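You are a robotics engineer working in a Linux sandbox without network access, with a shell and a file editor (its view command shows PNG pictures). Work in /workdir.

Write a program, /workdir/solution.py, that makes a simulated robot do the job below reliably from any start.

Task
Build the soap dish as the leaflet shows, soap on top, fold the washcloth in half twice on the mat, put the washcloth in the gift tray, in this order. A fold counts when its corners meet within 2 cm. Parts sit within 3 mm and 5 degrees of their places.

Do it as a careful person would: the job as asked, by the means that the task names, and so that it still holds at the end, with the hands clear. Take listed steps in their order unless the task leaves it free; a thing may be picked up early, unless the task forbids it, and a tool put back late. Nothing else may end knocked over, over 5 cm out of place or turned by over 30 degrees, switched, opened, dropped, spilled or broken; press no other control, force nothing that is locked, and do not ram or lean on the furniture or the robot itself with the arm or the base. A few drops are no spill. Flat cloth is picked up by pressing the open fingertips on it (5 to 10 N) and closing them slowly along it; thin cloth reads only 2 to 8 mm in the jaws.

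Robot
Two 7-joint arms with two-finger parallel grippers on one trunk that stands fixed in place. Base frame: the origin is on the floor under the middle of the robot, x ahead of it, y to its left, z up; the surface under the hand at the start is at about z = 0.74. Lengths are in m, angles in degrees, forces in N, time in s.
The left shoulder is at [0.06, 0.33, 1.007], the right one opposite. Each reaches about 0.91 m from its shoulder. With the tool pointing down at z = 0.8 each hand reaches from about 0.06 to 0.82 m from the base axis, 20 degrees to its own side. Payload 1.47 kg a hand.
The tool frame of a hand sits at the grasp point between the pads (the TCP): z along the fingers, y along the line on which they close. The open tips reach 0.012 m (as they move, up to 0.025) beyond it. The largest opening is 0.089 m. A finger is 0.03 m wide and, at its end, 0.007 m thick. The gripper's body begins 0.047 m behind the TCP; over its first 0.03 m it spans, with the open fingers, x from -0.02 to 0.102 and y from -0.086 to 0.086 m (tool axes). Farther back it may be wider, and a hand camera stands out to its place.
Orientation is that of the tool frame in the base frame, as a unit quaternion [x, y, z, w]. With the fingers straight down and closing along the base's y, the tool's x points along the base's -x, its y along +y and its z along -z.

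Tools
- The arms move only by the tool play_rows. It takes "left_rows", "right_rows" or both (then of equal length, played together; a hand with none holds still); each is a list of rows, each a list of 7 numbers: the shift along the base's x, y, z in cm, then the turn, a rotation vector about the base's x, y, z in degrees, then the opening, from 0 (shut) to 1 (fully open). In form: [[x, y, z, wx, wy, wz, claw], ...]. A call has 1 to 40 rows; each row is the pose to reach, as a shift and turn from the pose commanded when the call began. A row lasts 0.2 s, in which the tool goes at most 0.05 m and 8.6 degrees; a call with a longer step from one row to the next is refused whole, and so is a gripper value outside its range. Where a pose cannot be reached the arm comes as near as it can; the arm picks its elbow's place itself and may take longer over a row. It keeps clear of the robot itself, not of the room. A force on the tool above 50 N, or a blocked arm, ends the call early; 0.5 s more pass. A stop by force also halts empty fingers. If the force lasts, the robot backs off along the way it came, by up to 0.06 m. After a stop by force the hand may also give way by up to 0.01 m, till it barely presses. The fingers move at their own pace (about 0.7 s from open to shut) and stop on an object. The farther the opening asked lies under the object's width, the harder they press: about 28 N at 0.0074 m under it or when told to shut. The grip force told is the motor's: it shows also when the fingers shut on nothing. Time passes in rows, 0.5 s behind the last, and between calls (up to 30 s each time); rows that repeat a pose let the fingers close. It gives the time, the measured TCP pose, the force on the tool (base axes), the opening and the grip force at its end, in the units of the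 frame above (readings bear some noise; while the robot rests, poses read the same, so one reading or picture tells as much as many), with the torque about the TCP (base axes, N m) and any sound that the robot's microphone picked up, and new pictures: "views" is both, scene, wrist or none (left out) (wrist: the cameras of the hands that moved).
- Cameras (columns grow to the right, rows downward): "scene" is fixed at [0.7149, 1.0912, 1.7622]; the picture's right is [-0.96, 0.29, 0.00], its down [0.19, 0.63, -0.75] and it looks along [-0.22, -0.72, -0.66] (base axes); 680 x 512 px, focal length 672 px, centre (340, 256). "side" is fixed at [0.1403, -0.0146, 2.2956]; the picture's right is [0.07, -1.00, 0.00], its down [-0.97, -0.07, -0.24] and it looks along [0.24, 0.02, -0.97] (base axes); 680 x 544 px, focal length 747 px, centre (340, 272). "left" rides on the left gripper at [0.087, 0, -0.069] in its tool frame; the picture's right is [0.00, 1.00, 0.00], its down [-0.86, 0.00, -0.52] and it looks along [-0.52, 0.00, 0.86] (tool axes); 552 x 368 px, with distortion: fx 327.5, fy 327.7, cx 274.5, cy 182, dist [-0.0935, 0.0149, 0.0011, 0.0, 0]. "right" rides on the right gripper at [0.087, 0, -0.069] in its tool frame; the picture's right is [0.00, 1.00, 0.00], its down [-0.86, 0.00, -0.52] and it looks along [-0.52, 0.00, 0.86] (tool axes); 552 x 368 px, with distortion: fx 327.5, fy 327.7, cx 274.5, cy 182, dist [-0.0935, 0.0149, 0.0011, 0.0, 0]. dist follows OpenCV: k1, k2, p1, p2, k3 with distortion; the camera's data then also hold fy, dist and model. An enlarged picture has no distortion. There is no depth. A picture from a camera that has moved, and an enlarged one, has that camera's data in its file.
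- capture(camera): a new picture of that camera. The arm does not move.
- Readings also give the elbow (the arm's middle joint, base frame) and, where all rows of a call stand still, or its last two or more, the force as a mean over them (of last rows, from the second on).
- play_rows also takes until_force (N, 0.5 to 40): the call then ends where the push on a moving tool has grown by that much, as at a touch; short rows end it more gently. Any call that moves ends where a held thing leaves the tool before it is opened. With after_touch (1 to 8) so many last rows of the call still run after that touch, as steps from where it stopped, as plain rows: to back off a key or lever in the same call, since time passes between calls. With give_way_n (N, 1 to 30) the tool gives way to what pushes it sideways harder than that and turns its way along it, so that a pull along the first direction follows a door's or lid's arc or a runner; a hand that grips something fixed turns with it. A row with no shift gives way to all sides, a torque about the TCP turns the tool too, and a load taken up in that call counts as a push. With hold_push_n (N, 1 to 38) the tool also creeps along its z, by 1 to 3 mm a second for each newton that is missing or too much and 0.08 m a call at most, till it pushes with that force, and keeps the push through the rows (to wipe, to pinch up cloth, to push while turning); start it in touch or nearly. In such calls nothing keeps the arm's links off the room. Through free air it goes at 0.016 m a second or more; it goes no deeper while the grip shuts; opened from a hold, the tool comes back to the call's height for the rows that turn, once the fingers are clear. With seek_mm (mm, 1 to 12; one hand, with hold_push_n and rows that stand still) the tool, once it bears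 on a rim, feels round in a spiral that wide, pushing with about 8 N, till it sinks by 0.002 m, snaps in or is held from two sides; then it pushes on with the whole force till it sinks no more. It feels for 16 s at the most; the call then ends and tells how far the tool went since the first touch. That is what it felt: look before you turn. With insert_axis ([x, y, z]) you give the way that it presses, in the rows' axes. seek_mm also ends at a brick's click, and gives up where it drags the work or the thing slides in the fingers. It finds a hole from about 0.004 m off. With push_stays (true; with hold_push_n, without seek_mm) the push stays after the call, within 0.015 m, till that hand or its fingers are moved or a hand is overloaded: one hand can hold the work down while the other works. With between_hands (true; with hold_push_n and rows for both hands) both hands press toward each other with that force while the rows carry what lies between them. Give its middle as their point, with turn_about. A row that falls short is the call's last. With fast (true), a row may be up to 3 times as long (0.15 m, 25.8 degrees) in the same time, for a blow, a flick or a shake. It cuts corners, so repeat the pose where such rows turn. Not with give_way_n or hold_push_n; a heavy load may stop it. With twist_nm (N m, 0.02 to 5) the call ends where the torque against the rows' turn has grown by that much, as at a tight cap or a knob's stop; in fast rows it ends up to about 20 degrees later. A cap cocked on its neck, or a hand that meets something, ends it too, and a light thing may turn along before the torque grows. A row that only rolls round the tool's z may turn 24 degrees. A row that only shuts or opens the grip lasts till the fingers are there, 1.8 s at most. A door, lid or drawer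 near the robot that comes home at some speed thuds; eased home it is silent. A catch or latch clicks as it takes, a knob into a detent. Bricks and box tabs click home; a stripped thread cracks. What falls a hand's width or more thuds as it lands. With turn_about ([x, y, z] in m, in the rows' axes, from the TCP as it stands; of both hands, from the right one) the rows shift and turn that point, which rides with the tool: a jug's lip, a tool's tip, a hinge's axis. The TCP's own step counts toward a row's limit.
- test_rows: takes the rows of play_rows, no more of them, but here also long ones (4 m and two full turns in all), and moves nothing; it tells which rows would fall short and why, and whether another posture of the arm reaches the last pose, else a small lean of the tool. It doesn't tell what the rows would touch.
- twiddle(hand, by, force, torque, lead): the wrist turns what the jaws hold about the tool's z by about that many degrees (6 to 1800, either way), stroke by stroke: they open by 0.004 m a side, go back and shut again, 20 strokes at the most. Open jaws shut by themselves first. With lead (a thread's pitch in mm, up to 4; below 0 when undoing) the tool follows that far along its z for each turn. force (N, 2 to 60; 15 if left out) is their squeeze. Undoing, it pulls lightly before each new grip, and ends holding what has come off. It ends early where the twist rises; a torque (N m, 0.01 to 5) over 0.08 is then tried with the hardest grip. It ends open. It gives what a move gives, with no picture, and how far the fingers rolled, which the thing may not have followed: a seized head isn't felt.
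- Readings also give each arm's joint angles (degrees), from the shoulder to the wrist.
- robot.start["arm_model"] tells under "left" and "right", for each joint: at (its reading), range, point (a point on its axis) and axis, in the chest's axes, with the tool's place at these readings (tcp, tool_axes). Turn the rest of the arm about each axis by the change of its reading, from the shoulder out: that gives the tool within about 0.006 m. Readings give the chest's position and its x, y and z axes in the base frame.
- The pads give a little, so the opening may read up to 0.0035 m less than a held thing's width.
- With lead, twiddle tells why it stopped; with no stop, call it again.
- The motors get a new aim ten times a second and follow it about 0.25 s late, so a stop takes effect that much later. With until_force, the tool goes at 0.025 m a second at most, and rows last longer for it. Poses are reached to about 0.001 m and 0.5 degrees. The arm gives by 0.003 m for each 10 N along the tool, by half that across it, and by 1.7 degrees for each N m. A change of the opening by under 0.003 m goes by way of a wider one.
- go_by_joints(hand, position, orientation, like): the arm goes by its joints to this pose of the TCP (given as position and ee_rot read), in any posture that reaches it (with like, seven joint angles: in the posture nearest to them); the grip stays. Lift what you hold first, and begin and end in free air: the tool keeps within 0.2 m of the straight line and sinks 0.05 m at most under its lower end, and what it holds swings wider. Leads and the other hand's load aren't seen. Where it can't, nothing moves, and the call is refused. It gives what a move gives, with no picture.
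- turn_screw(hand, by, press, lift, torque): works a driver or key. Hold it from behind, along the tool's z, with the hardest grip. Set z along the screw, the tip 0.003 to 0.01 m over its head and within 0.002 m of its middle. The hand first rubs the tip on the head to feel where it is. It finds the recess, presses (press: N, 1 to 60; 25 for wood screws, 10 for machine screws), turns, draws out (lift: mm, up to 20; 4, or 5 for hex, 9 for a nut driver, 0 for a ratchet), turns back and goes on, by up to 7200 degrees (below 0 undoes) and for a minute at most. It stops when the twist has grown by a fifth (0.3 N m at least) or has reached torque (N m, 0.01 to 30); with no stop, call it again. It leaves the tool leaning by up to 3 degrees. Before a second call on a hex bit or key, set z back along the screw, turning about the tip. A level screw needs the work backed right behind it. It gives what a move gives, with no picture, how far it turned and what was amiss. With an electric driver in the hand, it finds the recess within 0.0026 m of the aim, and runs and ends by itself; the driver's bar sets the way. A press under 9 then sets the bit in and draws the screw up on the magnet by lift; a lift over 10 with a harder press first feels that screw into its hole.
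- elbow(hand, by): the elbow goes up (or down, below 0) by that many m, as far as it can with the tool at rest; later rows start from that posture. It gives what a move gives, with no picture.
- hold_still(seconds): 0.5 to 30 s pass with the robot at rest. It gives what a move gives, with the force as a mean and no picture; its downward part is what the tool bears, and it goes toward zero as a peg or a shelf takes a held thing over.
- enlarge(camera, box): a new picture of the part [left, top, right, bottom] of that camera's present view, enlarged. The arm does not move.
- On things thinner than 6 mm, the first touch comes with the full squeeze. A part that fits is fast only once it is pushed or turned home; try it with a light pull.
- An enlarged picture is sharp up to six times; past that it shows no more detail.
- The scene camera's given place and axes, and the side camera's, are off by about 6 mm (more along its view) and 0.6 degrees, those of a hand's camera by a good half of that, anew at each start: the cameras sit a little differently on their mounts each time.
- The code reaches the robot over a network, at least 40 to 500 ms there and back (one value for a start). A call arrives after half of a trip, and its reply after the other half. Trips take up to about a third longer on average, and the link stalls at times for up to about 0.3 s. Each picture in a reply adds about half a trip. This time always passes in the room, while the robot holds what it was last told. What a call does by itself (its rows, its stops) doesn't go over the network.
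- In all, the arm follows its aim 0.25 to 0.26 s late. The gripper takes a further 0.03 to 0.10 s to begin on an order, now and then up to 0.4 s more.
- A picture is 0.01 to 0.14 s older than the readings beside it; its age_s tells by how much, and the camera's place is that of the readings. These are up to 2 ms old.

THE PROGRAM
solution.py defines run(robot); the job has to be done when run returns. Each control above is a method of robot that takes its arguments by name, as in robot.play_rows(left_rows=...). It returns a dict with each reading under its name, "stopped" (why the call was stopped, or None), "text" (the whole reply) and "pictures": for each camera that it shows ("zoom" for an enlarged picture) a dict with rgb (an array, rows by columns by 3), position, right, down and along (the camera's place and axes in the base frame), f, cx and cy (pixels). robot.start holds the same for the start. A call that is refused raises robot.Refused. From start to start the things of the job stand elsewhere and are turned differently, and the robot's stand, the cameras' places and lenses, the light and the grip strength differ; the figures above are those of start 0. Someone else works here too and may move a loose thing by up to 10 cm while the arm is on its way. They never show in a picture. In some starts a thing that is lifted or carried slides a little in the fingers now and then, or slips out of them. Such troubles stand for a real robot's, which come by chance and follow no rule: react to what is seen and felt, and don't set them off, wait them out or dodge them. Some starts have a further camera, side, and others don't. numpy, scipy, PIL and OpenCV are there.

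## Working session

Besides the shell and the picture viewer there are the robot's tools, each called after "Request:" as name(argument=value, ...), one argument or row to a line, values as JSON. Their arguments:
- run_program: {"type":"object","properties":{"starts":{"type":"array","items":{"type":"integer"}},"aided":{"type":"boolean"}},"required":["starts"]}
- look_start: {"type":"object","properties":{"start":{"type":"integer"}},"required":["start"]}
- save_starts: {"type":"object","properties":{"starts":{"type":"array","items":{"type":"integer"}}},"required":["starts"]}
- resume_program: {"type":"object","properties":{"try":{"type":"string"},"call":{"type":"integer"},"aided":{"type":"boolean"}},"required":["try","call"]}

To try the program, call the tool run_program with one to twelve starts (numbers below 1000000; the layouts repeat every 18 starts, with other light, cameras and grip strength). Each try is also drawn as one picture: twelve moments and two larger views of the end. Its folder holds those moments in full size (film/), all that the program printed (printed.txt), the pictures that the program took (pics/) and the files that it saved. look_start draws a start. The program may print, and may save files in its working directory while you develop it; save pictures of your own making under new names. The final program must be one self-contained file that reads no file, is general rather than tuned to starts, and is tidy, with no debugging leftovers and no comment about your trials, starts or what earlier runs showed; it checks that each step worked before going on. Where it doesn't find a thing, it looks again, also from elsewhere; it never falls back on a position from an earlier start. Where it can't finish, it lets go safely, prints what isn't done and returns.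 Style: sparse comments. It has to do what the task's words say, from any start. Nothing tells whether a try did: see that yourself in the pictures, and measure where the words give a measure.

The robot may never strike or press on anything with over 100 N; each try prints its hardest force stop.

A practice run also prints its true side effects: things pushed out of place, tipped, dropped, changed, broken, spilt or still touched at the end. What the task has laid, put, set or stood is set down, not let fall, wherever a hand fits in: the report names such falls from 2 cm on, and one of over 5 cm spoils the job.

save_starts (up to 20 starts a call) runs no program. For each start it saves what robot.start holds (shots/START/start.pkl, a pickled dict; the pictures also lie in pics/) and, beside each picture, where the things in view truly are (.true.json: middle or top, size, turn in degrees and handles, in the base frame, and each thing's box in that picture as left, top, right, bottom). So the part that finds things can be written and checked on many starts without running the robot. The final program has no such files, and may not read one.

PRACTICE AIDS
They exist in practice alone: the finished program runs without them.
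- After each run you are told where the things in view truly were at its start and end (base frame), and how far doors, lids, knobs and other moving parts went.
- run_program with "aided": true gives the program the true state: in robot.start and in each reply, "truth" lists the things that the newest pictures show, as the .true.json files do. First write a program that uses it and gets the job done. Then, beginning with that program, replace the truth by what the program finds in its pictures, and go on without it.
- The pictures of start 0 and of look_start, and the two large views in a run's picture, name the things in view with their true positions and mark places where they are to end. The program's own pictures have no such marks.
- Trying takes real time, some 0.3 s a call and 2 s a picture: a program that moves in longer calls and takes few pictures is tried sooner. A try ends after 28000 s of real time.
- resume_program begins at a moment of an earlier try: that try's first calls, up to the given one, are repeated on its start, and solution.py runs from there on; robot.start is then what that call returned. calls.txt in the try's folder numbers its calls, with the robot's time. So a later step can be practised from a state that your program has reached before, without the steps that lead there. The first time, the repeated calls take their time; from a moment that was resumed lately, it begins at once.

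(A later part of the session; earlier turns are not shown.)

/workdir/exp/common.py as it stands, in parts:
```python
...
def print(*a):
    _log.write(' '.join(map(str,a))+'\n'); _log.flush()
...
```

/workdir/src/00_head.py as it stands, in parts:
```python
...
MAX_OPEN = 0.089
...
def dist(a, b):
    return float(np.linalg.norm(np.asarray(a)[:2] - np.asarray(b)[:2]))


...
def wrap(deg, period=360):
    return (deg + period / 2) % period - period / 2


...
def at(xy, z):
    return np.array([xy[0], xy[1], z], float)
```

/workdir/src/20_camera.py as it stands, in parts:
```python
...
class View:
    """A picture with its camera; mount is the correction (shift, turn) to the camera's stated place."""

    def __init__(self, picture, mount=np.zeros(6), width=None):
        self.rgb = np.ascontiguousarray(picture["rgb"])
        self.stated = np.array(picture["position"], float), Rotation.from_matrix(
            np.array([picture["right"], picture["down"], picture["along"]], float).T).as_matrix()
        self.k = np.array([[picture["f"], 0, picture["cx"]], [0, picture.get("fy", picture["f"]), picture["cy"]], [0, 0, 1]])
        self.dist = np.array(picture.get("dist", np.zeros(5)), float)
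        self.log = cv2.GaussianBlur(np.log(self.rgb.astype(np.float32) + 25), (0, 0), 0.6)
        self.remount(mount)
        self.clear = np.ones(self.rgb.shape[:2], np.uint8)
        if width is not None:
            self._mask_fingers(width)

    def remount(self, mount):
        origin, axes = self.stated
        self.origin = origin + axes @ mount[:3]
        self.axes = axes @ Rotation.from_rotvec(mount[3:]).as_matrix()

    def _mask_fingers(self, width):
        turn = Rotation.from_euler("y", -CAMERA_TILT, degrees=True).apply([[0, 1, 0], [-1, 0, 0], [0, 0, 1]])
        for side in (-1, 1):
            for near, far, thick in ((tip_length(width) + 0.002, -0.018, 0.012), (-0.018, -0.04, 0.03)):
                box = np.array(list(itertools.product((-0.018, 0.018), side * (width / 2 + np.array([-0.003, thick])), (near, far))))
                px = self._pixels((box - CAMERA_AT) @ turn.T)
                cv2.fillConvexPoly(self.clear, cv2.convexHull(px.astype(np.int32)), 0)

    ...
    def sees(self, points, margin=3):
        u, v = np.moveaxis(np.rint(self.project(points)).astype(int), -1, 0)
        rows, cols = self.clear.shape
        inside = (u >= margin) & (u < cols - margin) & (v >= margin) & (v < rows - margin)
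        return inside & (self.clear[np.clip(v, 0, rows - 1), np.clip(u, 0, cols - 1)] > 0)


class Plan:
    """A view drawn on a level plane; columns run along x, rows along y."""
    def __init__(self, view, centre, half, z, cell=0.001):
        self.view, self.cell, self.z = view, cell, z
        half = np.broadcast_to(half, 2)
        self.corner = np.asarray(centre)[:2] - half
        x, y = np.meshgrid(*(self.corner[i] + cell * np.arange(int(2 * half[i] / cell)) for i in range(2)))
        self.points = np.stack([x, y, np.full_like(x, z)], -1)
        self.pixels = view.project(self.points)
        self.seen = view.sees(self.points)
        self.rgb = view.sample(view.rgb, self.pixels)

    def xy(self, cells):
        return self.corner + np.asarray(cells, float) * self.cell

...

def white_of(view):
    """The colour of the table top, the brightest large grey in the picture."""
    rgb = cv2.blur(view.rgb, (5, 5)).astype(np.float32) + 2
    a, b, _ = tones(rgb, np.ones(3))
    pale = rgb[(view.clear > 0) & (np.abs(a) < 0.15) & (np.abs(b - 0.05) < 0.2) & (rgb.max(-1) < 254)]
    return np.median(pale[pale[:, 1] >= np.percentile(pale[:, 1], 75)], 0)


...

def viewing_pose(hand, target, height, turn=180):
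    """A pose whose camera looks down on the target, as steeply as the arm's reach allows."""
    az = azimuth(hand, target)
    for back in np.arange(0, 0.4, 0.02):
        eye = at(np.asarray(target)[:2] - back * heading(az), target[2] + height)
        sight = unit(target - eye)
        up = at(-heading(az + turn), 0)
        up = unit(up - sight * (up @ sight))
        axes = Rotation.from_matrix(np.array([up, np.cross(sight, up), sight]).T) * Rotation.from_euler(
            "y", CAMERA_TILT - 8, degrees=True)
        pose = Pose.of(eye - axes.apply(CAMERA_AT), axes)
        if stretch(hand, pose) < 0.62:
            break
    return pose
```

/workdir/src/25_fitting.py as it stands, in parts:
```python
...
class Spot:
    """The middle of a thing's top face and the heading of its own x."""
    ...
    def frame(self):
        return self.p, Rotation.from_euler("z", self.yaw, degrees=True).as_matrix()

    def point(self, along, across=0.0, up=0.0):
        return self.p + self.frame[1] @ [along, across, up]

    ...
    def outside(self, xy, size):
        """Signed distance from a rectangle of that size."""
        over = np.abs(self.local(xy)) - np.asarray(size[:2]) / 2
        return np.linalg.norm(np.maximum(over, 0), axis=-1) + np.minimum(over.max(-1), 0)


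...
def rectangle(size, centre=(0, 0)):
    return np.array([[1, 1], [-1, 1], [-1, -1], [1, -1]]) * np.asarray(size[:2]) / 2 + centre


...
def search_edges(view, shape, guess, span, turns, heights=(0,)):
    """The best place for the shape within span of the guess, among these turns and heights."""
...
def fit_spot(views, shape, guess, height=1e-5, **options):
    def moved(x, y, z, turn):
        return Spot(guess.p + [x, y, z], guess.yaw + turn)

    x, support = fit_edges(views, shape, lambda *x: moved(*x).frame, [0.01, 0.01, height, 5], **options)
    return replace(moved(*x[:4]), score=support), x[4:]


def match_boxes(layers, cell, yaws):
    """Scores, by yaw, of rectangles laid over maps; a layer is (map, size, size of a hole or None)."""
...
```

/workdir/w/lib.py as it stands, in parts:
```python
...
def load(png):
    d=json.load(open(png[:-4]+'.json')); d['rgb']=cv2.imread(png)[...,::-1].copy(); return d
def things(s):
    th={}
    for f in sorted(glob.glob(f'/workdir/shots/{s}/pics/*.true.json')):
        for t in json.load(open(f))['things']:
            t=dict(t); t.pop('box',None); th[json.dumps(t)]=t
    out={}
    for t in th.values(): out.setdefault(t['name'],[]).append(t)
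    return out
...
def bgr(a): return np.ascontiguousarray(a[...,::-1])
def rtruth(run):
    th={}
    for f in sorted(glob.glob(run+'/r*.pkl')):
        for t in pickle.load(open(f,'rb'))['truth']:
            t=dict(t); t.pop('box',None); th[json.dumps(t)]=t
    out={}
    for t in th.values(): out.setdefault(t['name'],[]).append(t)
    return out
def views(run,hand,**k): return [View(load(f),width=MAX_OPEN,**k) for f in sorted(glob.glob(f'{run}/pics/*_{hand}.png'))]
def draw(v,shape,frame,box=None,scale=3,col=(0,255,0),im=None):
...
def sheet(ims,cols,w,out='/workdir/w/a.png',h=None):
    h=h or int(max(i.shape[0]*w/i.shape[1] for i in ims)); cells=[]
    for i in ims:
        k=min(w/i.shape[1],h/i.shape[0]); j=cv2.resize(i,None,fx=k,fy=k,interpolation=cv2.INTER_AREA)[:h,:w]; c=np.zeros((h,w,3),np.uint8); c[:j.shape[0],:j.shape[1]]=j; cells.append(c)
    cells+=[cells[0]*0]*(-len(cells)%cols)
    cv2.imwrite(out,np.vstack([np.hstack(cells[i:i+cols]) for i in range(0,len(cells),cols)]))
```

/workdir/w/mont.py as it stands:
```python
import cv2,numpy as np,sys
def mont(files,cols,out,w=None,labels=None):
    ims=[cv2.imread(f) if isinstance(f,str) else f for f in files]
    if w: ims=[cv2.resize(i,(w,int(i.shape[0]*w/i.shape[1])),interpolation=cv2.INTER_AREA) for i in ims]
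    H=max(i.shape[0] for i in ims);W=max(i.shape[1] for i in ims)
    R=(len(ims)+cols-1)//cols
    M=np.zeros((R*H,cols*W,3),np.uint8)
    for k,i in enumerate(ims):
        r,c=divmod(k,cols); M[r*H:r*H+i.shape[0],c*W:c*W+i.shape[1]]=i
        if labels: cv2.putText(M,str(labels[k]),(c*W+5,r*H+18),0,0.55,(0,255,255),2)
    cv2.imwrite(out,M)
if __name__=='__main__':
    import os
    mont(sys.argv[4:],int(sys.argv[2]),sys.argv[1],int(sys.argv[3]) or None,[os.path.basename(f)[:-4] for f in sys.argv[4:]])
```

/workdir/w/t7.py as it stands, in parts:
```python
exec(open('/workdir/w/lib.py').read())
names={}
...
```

View /workdir/w/a.png

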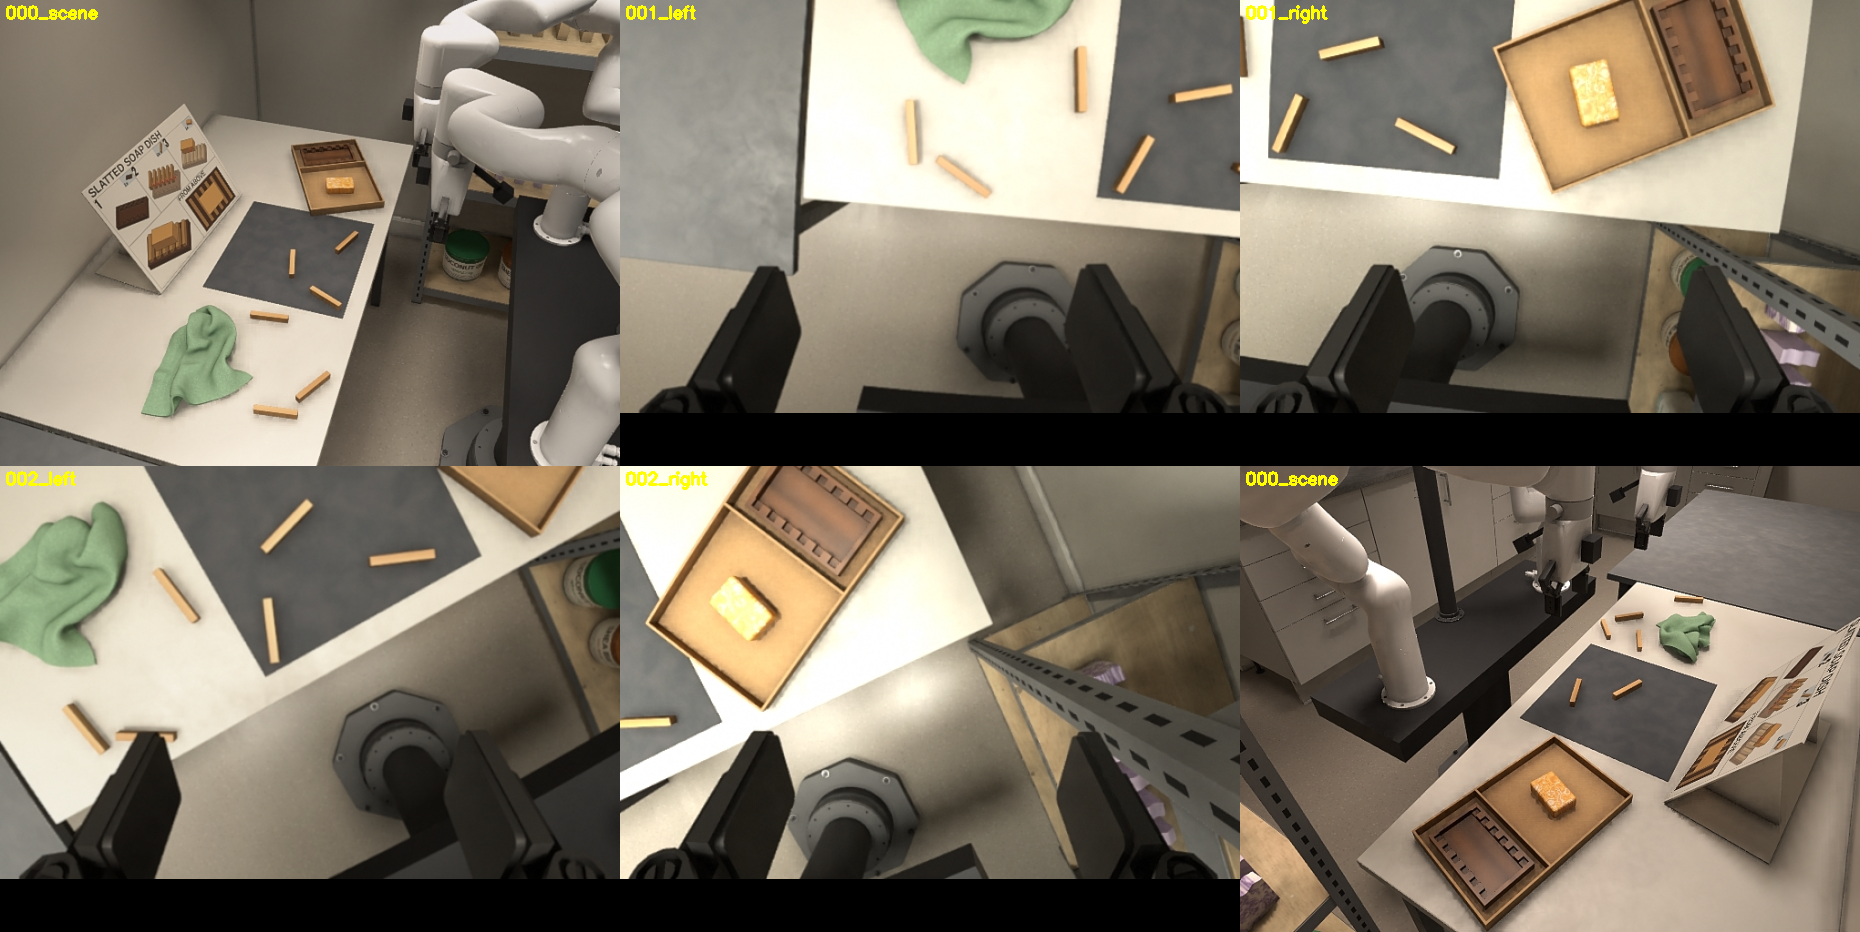

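```bash
cd /workdir && python3 - <<'E'
import re
p='src/20_camera.py'; s=open(p).read()
i=s.index('def white_of'); j=s.index('def viewing_pose')
s=s[:i]+'''def chroma(rgb):
    """Logs of red over green and of green over blue."""
    log = np.log(rgb.astype(np.float32) + 2)
    return log[..., :2] - log[..., 1:]


def cast_of(rgb):
    """The chroma that this camera gives to grey."""
    rgb = cv2.blur(rgb, (5, 5))[::3, ::3].reshape(-1, 3)
    tints, cast = chroma(rgb[(rgb.max(1) < 250) & (rgb[:, 1] > 50)]), np.array([0, 0.03])
    for radius in (0.2, 0.12, 0.09, 0.09):
        near = tints[np.linalg.norm(tints - cast, axis=1) < radius]
        cast = np.median(near, 0) if len(near) else cast
    return cast


def ramp(x, low, high):
    return np.clip((x - low) / (high - low), 0, 1).astype(np.float32)


'''+s[j:]
s=s.replace('''    def __init__(self, picture, mount=np.zeros(6), width=None):''','''    def __init__(self, picture, mount, cast, width):''')
s=s.replace('''        if width is not None:
            self._mask_fingers(width)
''','''        self._mask_fingers(width)
        smooth = cv2.GaussianBlur(self.rgb.astype(np.float32), (0, 0), 0.7)
        red, yellow = np.moveaxis(chroma(smooth) - cast, -1, 0)
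        self.warm = ramp(red + yellow, 0.1, 0.24) * ramp(red, -0.1, -0.04) * ramp(smooth[..., 0], 30, 50)
        self.green = ramp(yellow - red, 0.14, 0.28) * ramp(-red, 0.07, 0.14) * ramp(smooth[..., 1], 15, 30)
        self.bright = ramp(smooth[..., 1], 115, 165)
''')
s=s.replace('''        self.rgb = view.sample(view.rgb, self.pixels)

''','''        self.warm, self.green, bright = (self.sample(image) for image in (view.warm, view.green, view.bright))
        grey = np.maximum(self.seen - self.warm - self.green, 0)
        self.pale, self.dark = grey * bright, grey * (1 - bright)

    def sample(self, image):
        return self.view.sample(np.float32(image), self.pixels) * self.seen

''')
open(p,'w').write(s)
p='w/lib.py'; s=open(p).read()
s=s.replace('''def views(run,hand,**k): return [View(load(f),width=MAX_OPEN,**k) for f in sorted(glob.glob(f'{run}/pics/*_{hand}.png'))]''',
'''def views(run,hand,mount=np.zeros(6),width=MAX_OPEN):
    P=[load(f) for f in sorted(glob.glob(f'{run}/pics/*_{hand}.png'))]; c=cast_of(P[1]['rgb'])
    return [View(p,mount,c,width) for p in P]''')
open(p,'w').write(s)
E
cat > src/30_finding.py <<'E'
# ---------------------------------------------------------------- the things of the job

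TABLE_Z, MAT_Z = 0.740, 0.742
MAT = (0.35, 0.35)
TRAY = (0.334, 0.210, 0.024)
BIG_BAY, DISH_BAY = 0.064, -0.101
DISH = (0.160, 0.100, 0.016)
POCKETS = (-0.065, -0.039, -0.013, 0.013, 0.039, 0.065)
POCKET_DEPTH = 0.0075
SLAT = (0.088, 0.012, 0.017)
TIPPED_SLAT = (0.088, 0.017, 0.012)
SOAP = (0.080, 0.052, 0.026)


def dish_rim():
    side = [(0.073, 0.033)]
    for x in POCKETS[::-1]:
        side += [(x + 0.0067, 0.033), (x + 0.0067, 0.0447), (x - 0.0067, 0.0447), (x - 0.0067, 0.033)]
    side = np.array(side + [(-0.073, 0.033)])
    return np.r_[rim(rectangle(DISH)), rim(np.r_[side, -side][::-1])]


MAT_RIM = rim(rectangle(MAT), spacing=0.004)
DISH_RIM = dish_rim()
TRAY_RIM = np.concatenate([rim(corners, spacing=0.005) for corners in (
    rectangle(TRAY), rectangle((0.196, 0.2), (BIG_BAY, 0))[::-1], rectangle((0.123, 0.2), (DISH_BAY, 0))[::-1])])
SOAP_RIM = rim(rectangle(SOAP), -0.006)
SOAP_RIM = SOAP_RIM[(np.abs(SOAP_RIM[:, 0]) < 0.032) | (np.abs(SOAP_RIM[:, 1]) < 0.018)]


def grown(size, margin):
    return size[0] + 2 * margin, size[1] + 2 * margin


def mosaic(views, centre, half, z, cell):
    plan, *others = [Plan(view, centre, half, z, cell) for view in views]
    count = np.maximum(np.sum([p.seen for p in (plan, *others)], 0), 1)
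    for name in ("warm", "green", "pale", "dark"):
        setattr(plan, name, sum(getattr(p, name) for p in (plan, *others)) / count)
    plan.seen = np.any([p.seen for p in (plan, *others)], 0)
    return plan


def best_box(plan, layers, yaws):
    scores = match_boxes(layers, plan.cell, yaws)
    k, row, col = np.unravel_index(scores.argmax(), scores.shape)
    return Spot(at(plan.xy([col, row]), plan.z), float(yaws[k]), float(scores.max()))


def refine(view, shape, guess, span, turn, height=0.001):
    found = search_edges(view, shape, guess, span, np.linspace(-turn, turn, 7))
    return fit_spot([view], shape, found, height)[0]


def best_view(views, shape, spot):
    return max(views, key=lambda view: view.sees(spot.p + shape[:, :3] @ spot.frame[1].T).mean())


def find_mat(views):
    plan = mosaic(views, (0.65, 0), (0.5, 0.8), MAT_Z, 0.005)
    contrast = plan.dark - plan.pale
    mat = best_box(plan, [(contrast + 0.5 * plan.warm, MAT, None), (-contrast, grown(MAT, 0.03), MAT)], np.arange(-42, 45, 3))
    if mat.score < 0.9:
        return None
    return fit_spot(views, MAT_RIM, mat, reaches=(7, 4, 2))[0]


def on_table(mat, xy, margin=0.0):
    """The working area: the table round the mat, short of the leaflet behind it."""
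    x, y = np.moveaxis(np.asarray(xy)[..., :2] - mat.p[:2], -1, 0)
    back = np.where(np.abs(y) < 0.33, 0.19, 0.33)
    return (x > -0.225 + margin) & (x < back - margin) & (np.abs(y) < 0.61 - margin)


def find_tray(views, mat):
    """Its x points from the dish's compartment to the big one."""
    plan = mosaic(views, mat.p, (0.4, 0.7), TABLE_Z + TRAY[2], 0.005)
    warm = plan.warm * on_table(mat, plan.points, -0.03)
    tray = best_box(plan, [(2 * warm - plan.seen, TRAY, None), (-warm, grown(TRAY, 0.03), grown(TRAY, 0.008))], np.arange(0, 180, 4))
    if tray.score < 0.6:
        return None
    view = best_view(views, TRAY_RIM, tray)
    tray = max((refine(view, TRAY_RIM, replace(tray, yaw=tray.yaw + flip), 0.015, 4) for flip in (0, 180)), key=lambda s: s.score)
    return tray if tray.score > 0.45 else None


def dish_in(tray):
    return Spot(at(tray.point(DISH_BAY), 0.761), tray.yaw + 90)


def find_slats(view, mat, tray, centre, half, cell):
    """Rough places of the slats outside the tray; the cloth may hide part of one."""
    plan = Plan(view, centre, half, 0.756, cell)
    warm = plan.warm * on_table(mat, plan.points, -0.02) * (tray.outside(plan.points, TRAY) > 0.008)
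    body = warm + 0.35 * plan.green - plan.pale - plan.dark
    yaws = np.arange(0, 180, 5)
    slats = []
    for _ in range(8):
        scores = match_boxes([(body, (0.084, 0.010), None), (-warm, grown(SLAT, 0.022), grown(SLAT, 0.01))], cell, yaws)
        while len(slats) < 8:
            k, row, col = np.unravel_index(scores.argmax(), scores.shape)
            slat = Spot(at(plan.xy([col, row]), TABLE_Z + SLAT[2] + 0.001), float(yaws[k]), float(scores.max()))
            if slat.score < 0.48:
                return slats
            scores[:, slat.outside(plan.points, SLAT) < 0.012] = 0
            if warm[slat.outside(plan.points, SLAT) < 0].mean() > 0.2:
                slats.append(slat)
    return slats


def find_soap(view, centre, half, z):
    plan = Plan(view, centre, half, z - 0.005, 0.002)
    tint = plan.sample(view.log[..., :2].mean(-1))
    tint = np.where(plan.warm > 0.3, tint, np.median(tint[plan.seen]) - 0.2)
    soap = best_box(plan, [(tint, grown(SOAP, -0.003), None), (-tint, grown(SOAP, 0.012), grown(SOAP, 0.002))], np.arange(0, 180, 4))
    if soap.score < 0.12:
        return None
    soap = refine(view, SOAP_RIM, replace(soap, p=at(soap.p, z)), 0.004, 4)
    return soap if soap.score > 0.4 else None
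E
cat > w/t8.py <<'E'
exec(open('/workdir/w/lib.py').read())
import time
ims=[]
for run in sorted(glob.glob('runs/026_*')):
    T={**things(int(run.split('start')[1])),**rtruth(run)}; L,R=views(run,'left'),views(run,'right'); t0=time.time()
    V=[L[1],R[1]]; mat=find_mat(V); t1=time.time()
    if mat is None: print(run,'no mat'); continue
    tray=find_tray(V,mat); t2=time.time()
    o=f"{run[14:]} mat {np.round((mat.p-T['mat'][0]['top'])*1000)} {mat.yaw:.1f} {mat.score:.2f}"
    if tray is None: print(o,'no tray'); continue
    o+=f" tray {np.round((tray.point(BIG_BAY)-T['gift tray inside'][0]['top'])*1000)[:2]} {wrap(tray.yaw-90-T['gift tray inside'][0]['yaw'],180):.1f} {tray.score:.2f}"
    so=find_soap(R[1],tray.point(BIG_BAY),0.1,0.771); ts=T['orange soap'][0]
    o+=f" soap {np.round((so.p-ts['centre'])*1000)[:2]} {wrap(so.yaw-ts['yaw'],180):.1f} {so.score:.2f}" if so else ' no soap'
    print(o,np.round([t1-t0,t2-t1,time.time()-t2],1))
    for v in V+[L[2]]:
        t0=time.time(); S=find_slats(v,mat,tray,mat.p+[0.03,0.1,0],(0.28,0.55),0.0025); o=''
        for s in S:
            t=min(T['slat'],key=lambda t:dist(t['centre'],s.p)); o+=f" [{dist(t['centre'],s.p)*1000:.0f} {wrap(s.yaw-90-t['yaw'],180):.0f} {s.score:.2f}]"
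        print('    ',sum(v.sees(np.array([t['centre']]),20)[0] for t in T['slat']),o,round(time.time()-t0,1))
E
python3 w/t8.py
```

```text
1 mat [-1.  0.  0.] -0.1 0.49 tray [-96. -83.] -0.1 0.56 no soap [0.6 1.2 0.3]
     5  [2 4 1.00] [3 -2 1.00] [2 -1 1.00] [3 -2 0.98] [2 -3 0.98] 0.7
     2  [4 -1 1.00] [2 -1 1.00] [3 3 1.00] [9 3 0.71] 0.7
     6  [2 -2 1.00] [1 -1 1.00] [1 -1 1.00] [3 -2 1.00] [3 3 0.99] [6 2 0.90] 0.7
11 mat [2. 6. 0.] 0.2 0.68 tray [3. 3.] 0.3 0.68 soap [-63.  76.] 8.2 0.53 [0.5 0.7 0.3]
     3  [5 -2 1.00] [6 0 1.00] [6 -1 0.99] 0.6
     5  [7 3 1.00] [6 5 1.00] [6 -1 1.00] [5 1 1.00] [4 -2 0.99] 0.6
     4  [4 3 1.00] [2 -2 1.00] [1 -1 0.99] [3 0 0.94] [169 -87 0.72] [11 -4 0.63] 0.7
12 mat [1. 1. 0.] 0.2 0.45 tray [-2.  4.] -0.3 0.81 no soap [0.5 0.7 0.2]
     6  [6 5 1.00] [3 1 1.00] [1 -2 1.00] [8 3 0.99] [1 -3 0.99] [10 1 0.86] 0.8
     3  [3 5 1.00] [2 3 1.00] [4 6 0.99] 0.7
     5  [3 -2 1.00] [2 0 1.00] [2 1 0.98] [4 -2 0.97] [3 1 0.94] [312 41 0.58] 0.7
14 mat [-4. -2. -0.] -0.0 0.51 no tray
16 mat [ 0. -1.  0.] 0.1 0.45 tray [2. 3.] 0.3 0.87 no soap [0.5 0.8 0.3]
     4  [6 0 1.00] [6 -1 1.00] [4 3 1.00] [3 1 0.99] [10 -5 0.92] 0.7
     4  [3 4 1.00] [2 0 1.00] [5 5 1.00] [8 1 0.99] [541 -6 0.51] 0.6
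     5  [4 0 1.00] [6 -1 1.00] [4 -2 1.00] [3 1 1.00] [4 0 1.00] [369 64 0.51] 0.8
2 mat [ 1. -2. -0.] 0.1 0.44 tray [ 2. -0.] -0.2 0.72 soap [60. 78.] -82.6 0.54 [0.8 1.  0.2]
     3  [3 2 1.00] [3 -2 1.00] [9 7 1.00] [204 61 0.76] [2 2 0.68] [151 51 0.59] [13 7 0.52] 0.9
     4  [3 -3 1.00] [3 -3 1.00] [5 7 1.00] [5 6 0.99] [453 52 0.50] 0.8
     4  [0 2 1.00] [1 -3 1.00] [3 2 1.00] [1 1 0.99] [224 -88 0.81] [304 -88 0.71] [250 -88 0.53] 0.8
3 mat [-1.  0. -0.] 0.1 0.74 tray [-2.  1.] 0.4 0.70 no soap [0.5 0.7 0.3]
     4  [16 -1 1.00] [9 -2 0.99] [2 1 0.98] [5 1 0.96] [21 1 0.89] 0.7
     2  [3 1 1.00] [5 2 0.99] 0.7
     3  [7 2 1.00] [9 -4 1.00] [6 -2 0.99] [8 1 0.99] 0.8
4 mat [ 1. -4. -0.] 0.3 0.26 tray [4. 0.] -0.1 0.61 no soap [0.6 0.7 0.3]
     5  [4 1 1.00] [4 -1 1.00] [4 1 1.00] [4 -1 1.00] [7 0 0.82] [163 46 0.66] 0.7
     1  [5 1 1.00] [14 0 0.96] [15 4 0.52] 0.6
     5  [5 1 1.00] [5 0 1.00] [5 -1 1.00] [6 1 1.00] [11 0 0.80] [315 41 0.74] [221 51 0.67] 0.8
5 mat [ 2. -5.  0.] -0.2 0.48 tray [-1.  1.] 0.1 0.86 no soap [0.6 0.6 0.2]
     5  [4 -2 1.00] [4 -1 1.00] [2 -3 1.00] [2 2 0.99] [4 0 0.98] [115 17 0.48] 0.7
     3  [6 -2 1.00] [3 2 0.89] [7 -6 0.79] 0.6
     5  [3 2 1.00] [2 -1 1.00] [4 -2 1.00] [5 2 1.00] [10 2 0.94] [223 7 0.76] [289 17 0.71] 0.7
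6 mat [ 2. -5. -0.] 0.1 0.61 tray [-0.  1.] -0.3 0.80 no soap [0.5 0.7 0.2]
     4  [3 0 1.00] [3 -1 1.00] [2 0 1.00] [2 -1 0.96] [6 -5 0.52] 0.6
     5  [2 1 1.00] [5 -1 1.00] [4 0 1.00] [5 0 1.00] [10 0 1.00] 0.6
     5  [2 1 1.00] [1 0 1.00] [3 0 1.00] [3 -1 1.00] [3 0 1.00] 0.6
7 mat [-1. -7. -0.] 0.2 0.49 tray [ 1. -5.] 0.4 0.78 soap [69. 70.] -81.6 0.53 [0.5 0.7 0.2]
     3  [3 -7 0.94] [12 -1 0.88] [3 2 0.68] [15 39 0.61] [82 82 0.61] [6 -6 0.53] 0.7
     6  [10 -2 1.00] [7 3 1.00] [7 -1 1.00] [7 -2 1.00] [7 -1 0.95] [11 -8 0.76] 0.8
     6  [6 -1 1.00] [4 -2 1.00] [3 -2 1.00] [3 -2 0.98] [7 -3 0.94] [3 -1 0.94] [116 13 0.83] [126 18 0.74] 4.5
9 mat [ 2. -5.  0.] -0.8 0.31 tray [ 1. -1.] 0.4 0.62 no soap [0.4 0.7 0.2]
     6  [5 4 1.00] [5 0 1.00] [4 0 1.00] [1 2 1.00] [3 2 0.99] [6 -3 0.98] [231 -75 0.93] 0.7
     2  [11 -1 0.92] [7 0 0.77] [432 -70 0.58] 0.5
     3  [2 -1 1.00] [5 0 0.97] [6 -3 0.91] [265 -75 0.82] [338 -85 0.72] [300 -65 0.61] [14 5 0.52] 0.6
```

```bash
cd /workdir && cat > w/t9.py <<'E'
exec(open('/workdir/w/lib.py').read())
ims=[]
for s,h,k in((2,'left',1),(2,'left',2),(9,'left',2),(7,'left',2),(5,'right',1),(12,'right',1)):
    run=f'runs/026_start{s}'; v=views(run,h)[k]
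    ims+=[bgr(v.rgb),(np.dstack([v.bright*.4,v.green,v.warm])*255).astype(np.uint8)]
sheet(ims,4,480)
E
python3 w/t9.py
```

```text
(no output)
```

View /workdir/w/a.png

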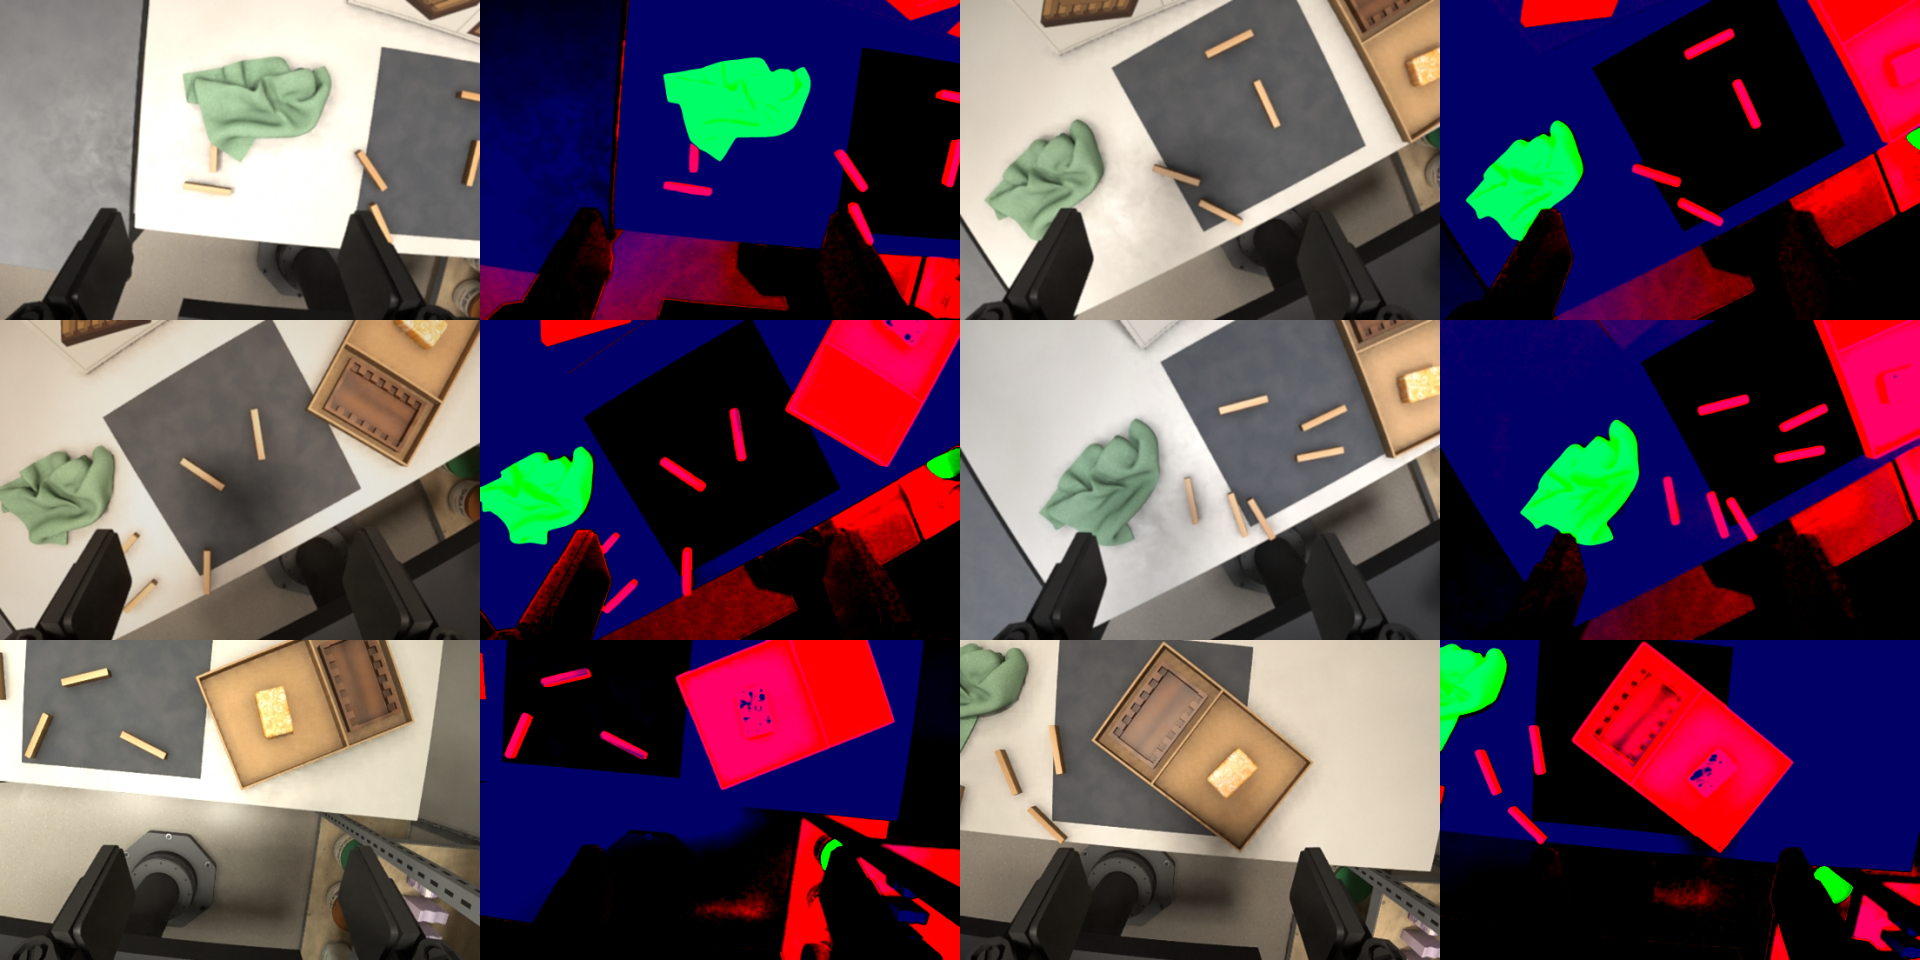

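```bash
cd /workdir && python3 - <<'E'
p='src/30_finding.py'; s=open(p).read()
i=s.index('def find_slats')
s=s[:i]+'''def find_slats(view, mat, tray, centre, half, cell):
    """Rough places of the slats outside the tray; the cloth may hide part of one."""
    plan = Plan(view, centre, half, 0.756, cell)
    off_tray = tray.outside(plan.points, TRAY) > 0.008
    wood = plan.warm * off_tray * plan.sample(ramp(view.rgb[..., 0], 90, 130))
    body = wood + 0.35 * plan.green - plan.pale - plan.dark
    yaws = np.arange(0, 180, 5)
    scores = match_boxes([(body, (0.084, 0.010), None), (-plan.warm * off_tray, grown(SLAT, 0.022), grown(SLAT, 0.01))], cell, yaws)
    scores, turns = scores.max(0) * on_table(mat, plan.points), yaws[scores.argmax(0)]
    slats = []
    while scores.max() > 0.48:
        row, col = np.unravel_index(scores.argmax(), scores.shape)
        slat = Spot(at(plan.xy([col, row]), TABLE_Z + SLAT[2] + 0.001), float(turns[row, col]), float(scores.max()))
        off = slat.outside(plan.points, SLAT)
        scores[off < 0.012] = 0
        if wood[off < 0].mean() > 0.25:
            slats.append(slat)
            wood[off < 0.005] = 0
    return slats


def find_soap(view, centre, half, z):
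    plan = Plan(view, centre, half, z - 0.005, 0.002)
    warm = cv2.morphologyEx(plan.warm, cv2.MORPH_CLOSE, np.ones((9, 9)))
    tint = plan.sample(view.log[..., :2].mean(-1)) + 0.6 * warm
    tint[~plan.seen] = np.median(tint[plan.seen]) if plan.seen.any() else 0
    tint -= tint.mean()
    inside = match_boxes([(tint, grown(SOAP, -0.003), None)], plan.cell, yaws := np.arange(0, 180, 4))
    scores = inside - match_boxes([(tint, grown(SOAP, 0.012), grown(SOAP, 0.002))], plan.cell, yaws)
    scores *= ndimage.uniform_filter(warm, 20) > 0.85
    k, row, col = np.unravel_index(scores.argmax(), scores.shape)
    if scores.max() < 0.1:
        return None
    soap = refine(view, SOAP_RIM, Spot(at(plan.xy([col, row]), z), float(yaws[k])), 0.004, 4)
    return soap if soap.score > 0.4 else None
'''
s=s.replace('''    tray = max((refine(view, TRAY_RIM, replace(tray, yaw=tray.yaw + flip), 0.015, 4) for flip in (0, 180)), key=lambda s: s.score)
    return tray if tray.score > 0.45 else None
''','''    return max((refine(view, TRAY_RIM, replace(tray, yaw=tray.yaw + flip), 0.025, 4) for flip in (0, 180)), key=lambda s: s.score)
''')
open(p,'w').write(s)
E
sed -i 's/tray=find_tray(V,mat)/tray=find_tray(V+[R[2]] if "14" in run[10:] else V,mat)/; s/tray.point(BIG_BAY),0.1,/tray.point(BIG_BAY),0.13,/' w/t8.py; python3 w/t8.py
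```

```text
1 mat [-1.  0.  0.] -0.1 0.49 tray [-96. -83.] -0.1 0.56 soap [-0. -1.] 0.5 0.83 [0.6 0.7 0.2]
     5  [1 4 0.99] [3 -2 0.98] [2 -2 0.97] [2 -3 0.96] [4 -1 0.95] 0.6
     2  [4 -1 1.00] [5 -2 0.99] [5 -1 0.95] [9 3 0.69] 0.6
     6  [1 -1 0.99] [2 -2 0.99] [3 -1 0.98] [4 -2 0.97] [2 3 0.95] [6 2 0.89] 0.6
11 mat [2. 6. 0.] 0.2 0.68 tray [3. 3.] 0.3 0.68 soap [3. 2.] 0.2 0.97 [0.5 0.5 0.2]
     3  [4 0 1.00] [4 -1 0.98] [2 -2 0.97] 0.4
     5  [7 1 0.99] [7 -2 0.99] [6 -1 0.98] [8 0 0.98] [4 -2 0.97] 0.4
     4  [2 -2 0.99] [2 -2 0.99] [1 -1 0.99] [3 0 0.94] [11 -4 0.61] 0.4
12 mat [1. 1. 0.] 0.2 0.45 tray [-2.  4.] -0.3 0.81 soap [-1.  4.] 1.0 0.62 [0.4 0.6 0.2]
     6  [1 -3 0.99] [2 0 0.99] [2 1 0.99] [3 -2 0.98] [4 -2 0.93] [7 1 0.84] 0.5
     3  [2 0 0.99] [3 -2 0.97] [2 1 0.95] 0.5
     5  [2 0 1.00] [3 -2 0.99] [2 1 0.98] [2 -2 0.94] [2 1 0.92] 0.5
14 mat [-4. -2. -0.] -0.0 0.51 tray [ -9. 128.] 0.5 0.55 soap [59. 82.] 8.7 0.54 [0.4 0.5 0.2]
     3  [5 1 0.95] [11 -3 0.80] [3 -9 0.77] 0.4
     5  [13 1 0.98] [6 2 0.97] [5 -1 0.96] [7 1 0.92] [13 1 0.87] 0.5
     5  [2 1 1.00] [2 1 0.99] [5 2 0.99] [10 -1 0.94] [3 2 0.87] [8 1 0.81] 0.5
16 mat [ 0. -1.  0.] 0.1 0.45 tray [2. 3.] 0.3 0.87 soap [1. 3.] 0.3 0.74 [0.4 0.5 0.2]
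     4  [5 0 0.99] [5 -1 0.99] [3 1 0.99] [3 -2 0.98] [10 -5 0.87] 0.4
     4  [3 0 0.99] [1 -1 0.99] [3 0 0.98] [6 1 0.96] [524 -81 0.50] 0.4
     5  [6 -1 0.99] [5 0 0.99] [6 1 0.99] [3 -2 0.96] [4 0 0.96] 0.5
2 mat [ 1. -2. -0.] 0.1 0.44 tray [ 2. -0.] -0.2 0.72 soap [ 2. -1.] -0.2 0.92 [0.3 0.5 0.2]
     3  [3 2 1.00] [3 -2 1.00] [9 7 0.94] [2 2 0.68] [204 61 0.66] [13 7 0.51] 0.5
     4  [2 -3 0.99] [3 -3 0.98] [2 2 0.97] [2 1 0.96] 0.5
     4  [0 -3 0.99] [3 -3 0.99] [1 1 0.98] [2 2 0.97] [218 -88 0.61] 0.5
3 mat [-1.  0. -0.] 0.1 0.74 tray [-2.  1.] 0.4 0.70 soap [-1.  0.] 0.4 0.91 [0.4 0.5 0.2]
     4  [9 -2 0.98] [2 1 0.97] [5 1 0.96] [16 -1 0.95] [21 1 0.88] 0.4
     2  [2 1 0.98] [5 2 0.98] 0.4
     3  [7 2 0.99] [4 1 0.97] [6 1 0.96] [6 -2 0.96] 0.4
4 mat [ 1. -4. -0.] 0.3 0.26 tray [4. 0.] -0.1 0.61 soap [ 3. -1.] 0.7 0.79 [0.5 0.6 0.3]
     5  [1 -1 1.00] [4 1 1.00] [7 1 1.00] [6 -1 0.99] [7 0 0.82] 0.6
     1  [4 1 0.98] [11 5 0.88] [15 -1 0.50] 0.6
     5  [5 1 1.00] [5 -1 0.99] [7 0 0.99] [9 1 0.99] [11 0 0.80] 0.7
5 mat [ 2. -5.  0.] -0.2 0.48 tray [-1.  1.] 0.1 0.86 no soap [0.5 0.7 0.2]
     5  [2 2 1.00] [5 -2 1.00] [4 -1 1.00] [2 2 0.99] [4 0 0.98] 0.6
     3  [4 -2 0.99] [3 2 0.85] [4 -6 0.75] 0.6
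     5  [4 -1 1.00] [5 2 1.00] [7 2 1.00] [4 -2 1.00] [7 -3 0.93] [287 17 0.56] 0.6
6 mat [ 2. -5. -0.] 0.1 0.61 tray [-0.  1.] -0.3 0.80 no soap [0.5 0.7 0.2]
     4  [4 0 0.99] [3 0 0.99] [2 -1 0.97] [2 -1 0.94] [6 -5 0.49] 0.6
     5  [2 1 0.99] [4 0 0.99] [3 -1 0.99] [8 0 0.98] [3 0 0.96] 0.6
     5  [3 0 1.00] [3 -1 0.99] [2 1 0.99] [1 0 0.99] [3 0 0.98] 0.6
7 mat [-1. -7. -0.] 0.2 0.49 tray [ 1. -5.] 0.4 0.78 soap [-75.  79.] -79.7 0.49 [0.5 0.7 0.2]
     3  [2 -2 0.89] [11 -1 0.84] [2 2 0.67] [15 39 0.52] [117 87 0.51] 0.6
     6  [7 -1 0.99] [7 -2 0.99] [4 3 0.99] [7 -2 0.98] [7 -1 0.93] [11 -8 0.72] 0.6
     6  [6 -1 1.00] [6 -2 0.99] [7 -2 0.99] [3 -2 0.98] [3 -1 0.94] [5 -3 0.93] [117 8 0.72] [109 88 0.50] 0.6
9 mat [ 2. -5.  0.] -0.8 0.31 tray [ 1. -1.] 0.4 0.62 soap [-78.  29.] 9.1 0.41 [0.5 0.8 0.3]
     6  [1 2 1.00] [3 2 0.99] [4 -1 0.99] [4 0 0.99] [2 0 0.98] [4 -3 0.98] [239 -70 0.49] 0.7
     2  [11 -1 0.82] [7 0 0.72] 0.5
     3  [2 -1 0.99] [2 0 0.94] [6 -3 0.91] [261 -80 0.72] [288 -65 0.51] [14 5 0.49] 0.6
```

```bash
cd /workdir && python3 - <<'E'
p='src/30_finding.py'; s=open(p).read()
i=s.index('def find_soap')
s=s[:i]+'''def disc(radius):
    return cv2.getStructuringElement(cv2.MORPH_ELLIPSE, (2 * round(radius) + 1,) * 2)


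def find_soap(view, centre, half, z):
    """The soap is a warm patch of its own width, brighter or warmer than all round it."""
    plan = Plan(view, centre, half, z - 0.005, 0.002)
    warm = cv2.morphologyEx(plan.warm, cv2.MORPH_CLOSE, disc(6))
    tint = cv2.morphologyEx(cv2.blur(plan.sample(view.log[..., :2].mean(-1)), (2, 2)) + 0.6 * warm, cv2.MORPH_OPEN, disc(9))
    raised = np.minimum(cv2.morphologyEx(tint, cv2.MORPH_TOPHAT, disc(18)), 0.15) * warm
    soap = best_box(plan, [(raised, SOAP, None), (-raised, grown(SOAP, 0.02), grown(SOAP, 0.004))], np.arange(0, 180, 4))
    if soap.score < 0.04:
        return None
    soap = refine(view, SOAP_RIM, replace(soap, p=at(soap.p, z)), 0.007, 9)
    return soap if soap.score > 0.45 else None
'''
s=s.replace("(x > -0.225 + margin)","(x > -0.21 + margin)").replace("on_table(mat, plan.points, -0.03)","on_table(mat, plan.points, -0.04)")
s=s.replace('''    return max((refine(view, TRAY_RIM, replace(tray, yaw=tray.yaw + flip), 0.025, 4) for flip in (0, 180)), key=lambda s: s.score)
''','''    ways = [refine(view, TRAY_RIM, replace(tray, yaw=tray.yaw + flip), 0.025, 4) for flip in (0, 180)]
    return max(ways, key=lambda way: way.score + search_edges(view, DISH_RIM, dish_in(way), 0.02, (-4, 0, 4)).score)
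''')
open(p,'w').write(s)
E
python3 w/t8.py | grep -v '^   '
```

```text
1 mat [-1.  0.  0.] -0.1 0.49 tray [-3. -0.] 0.1 0.46 no soap [0.4 0.6 0.2]
11 mat [2. 6. 0.] 0.2 0.68 tray [3. 3.] 0.3 0.68 no soap [0.5 0.7 0.3]
12 mat [1. 1. 0.] 0.2 0.45 tray [-2.  4.] -0.3 0.81 no soap [0.6 0.9 0.4]
14 mat [-4. -2. -0.] -0.0 0.51 tray [-2. -1.] 0.7 0.46 soap [77. 15.] -82.0 0.58 [0.6 0.8 0.3]
16 mat [ 0. -1.  0.] 0.1 0.45 tray [2. 3.] 0.3 0.87 soap [-68.  66.] 8.3 0.54 [0.6 0.8 0.3]
2 mat [ 1. -2. -0.] 0.1 0.44 tray [ 2. -0.] -0.2 0.72 soap [-66.  56.] 8.1 0.54 [0.5 0.8 0.3]
3 mat [-1.  0. -0.] 0.1 0.74 tray [-2.  1.] 0.4 0.70 soap [-55.  83.] -82.0 0.52 [0.5 0.8 0.4]
4 mat [ 1. -4. -0.] 0.3 0.26 tray [4. 0.] -0.1 0.61 no soap [0.5 0.7 0.3]
5 mat [ 2. -5.  0.] -0.2 0.48 tray [-1.  1.] 0.1 0.86 soap [-85.  39.] 8.1 0.52 [0.5 0.7 0.3]
6 mat [ 2. -5. -0.] 0.1 0.61 tray [-0.  1.] -0.3 0.80 no soap [0.6 0.8 0.4]
7 mat [-1. -7. -0.] 0.2 0.49 tray [ 1. -5.] 0.4 0.78 soap [-60.  64.] 8.9 0.55 [0.5 0.8 0.3]
9 mat [ 2. -5.  0.] -0.8 0.31 tray [ 1. -1.] 0.4 0.62 no soap [0.5 0.8 0.3]
```

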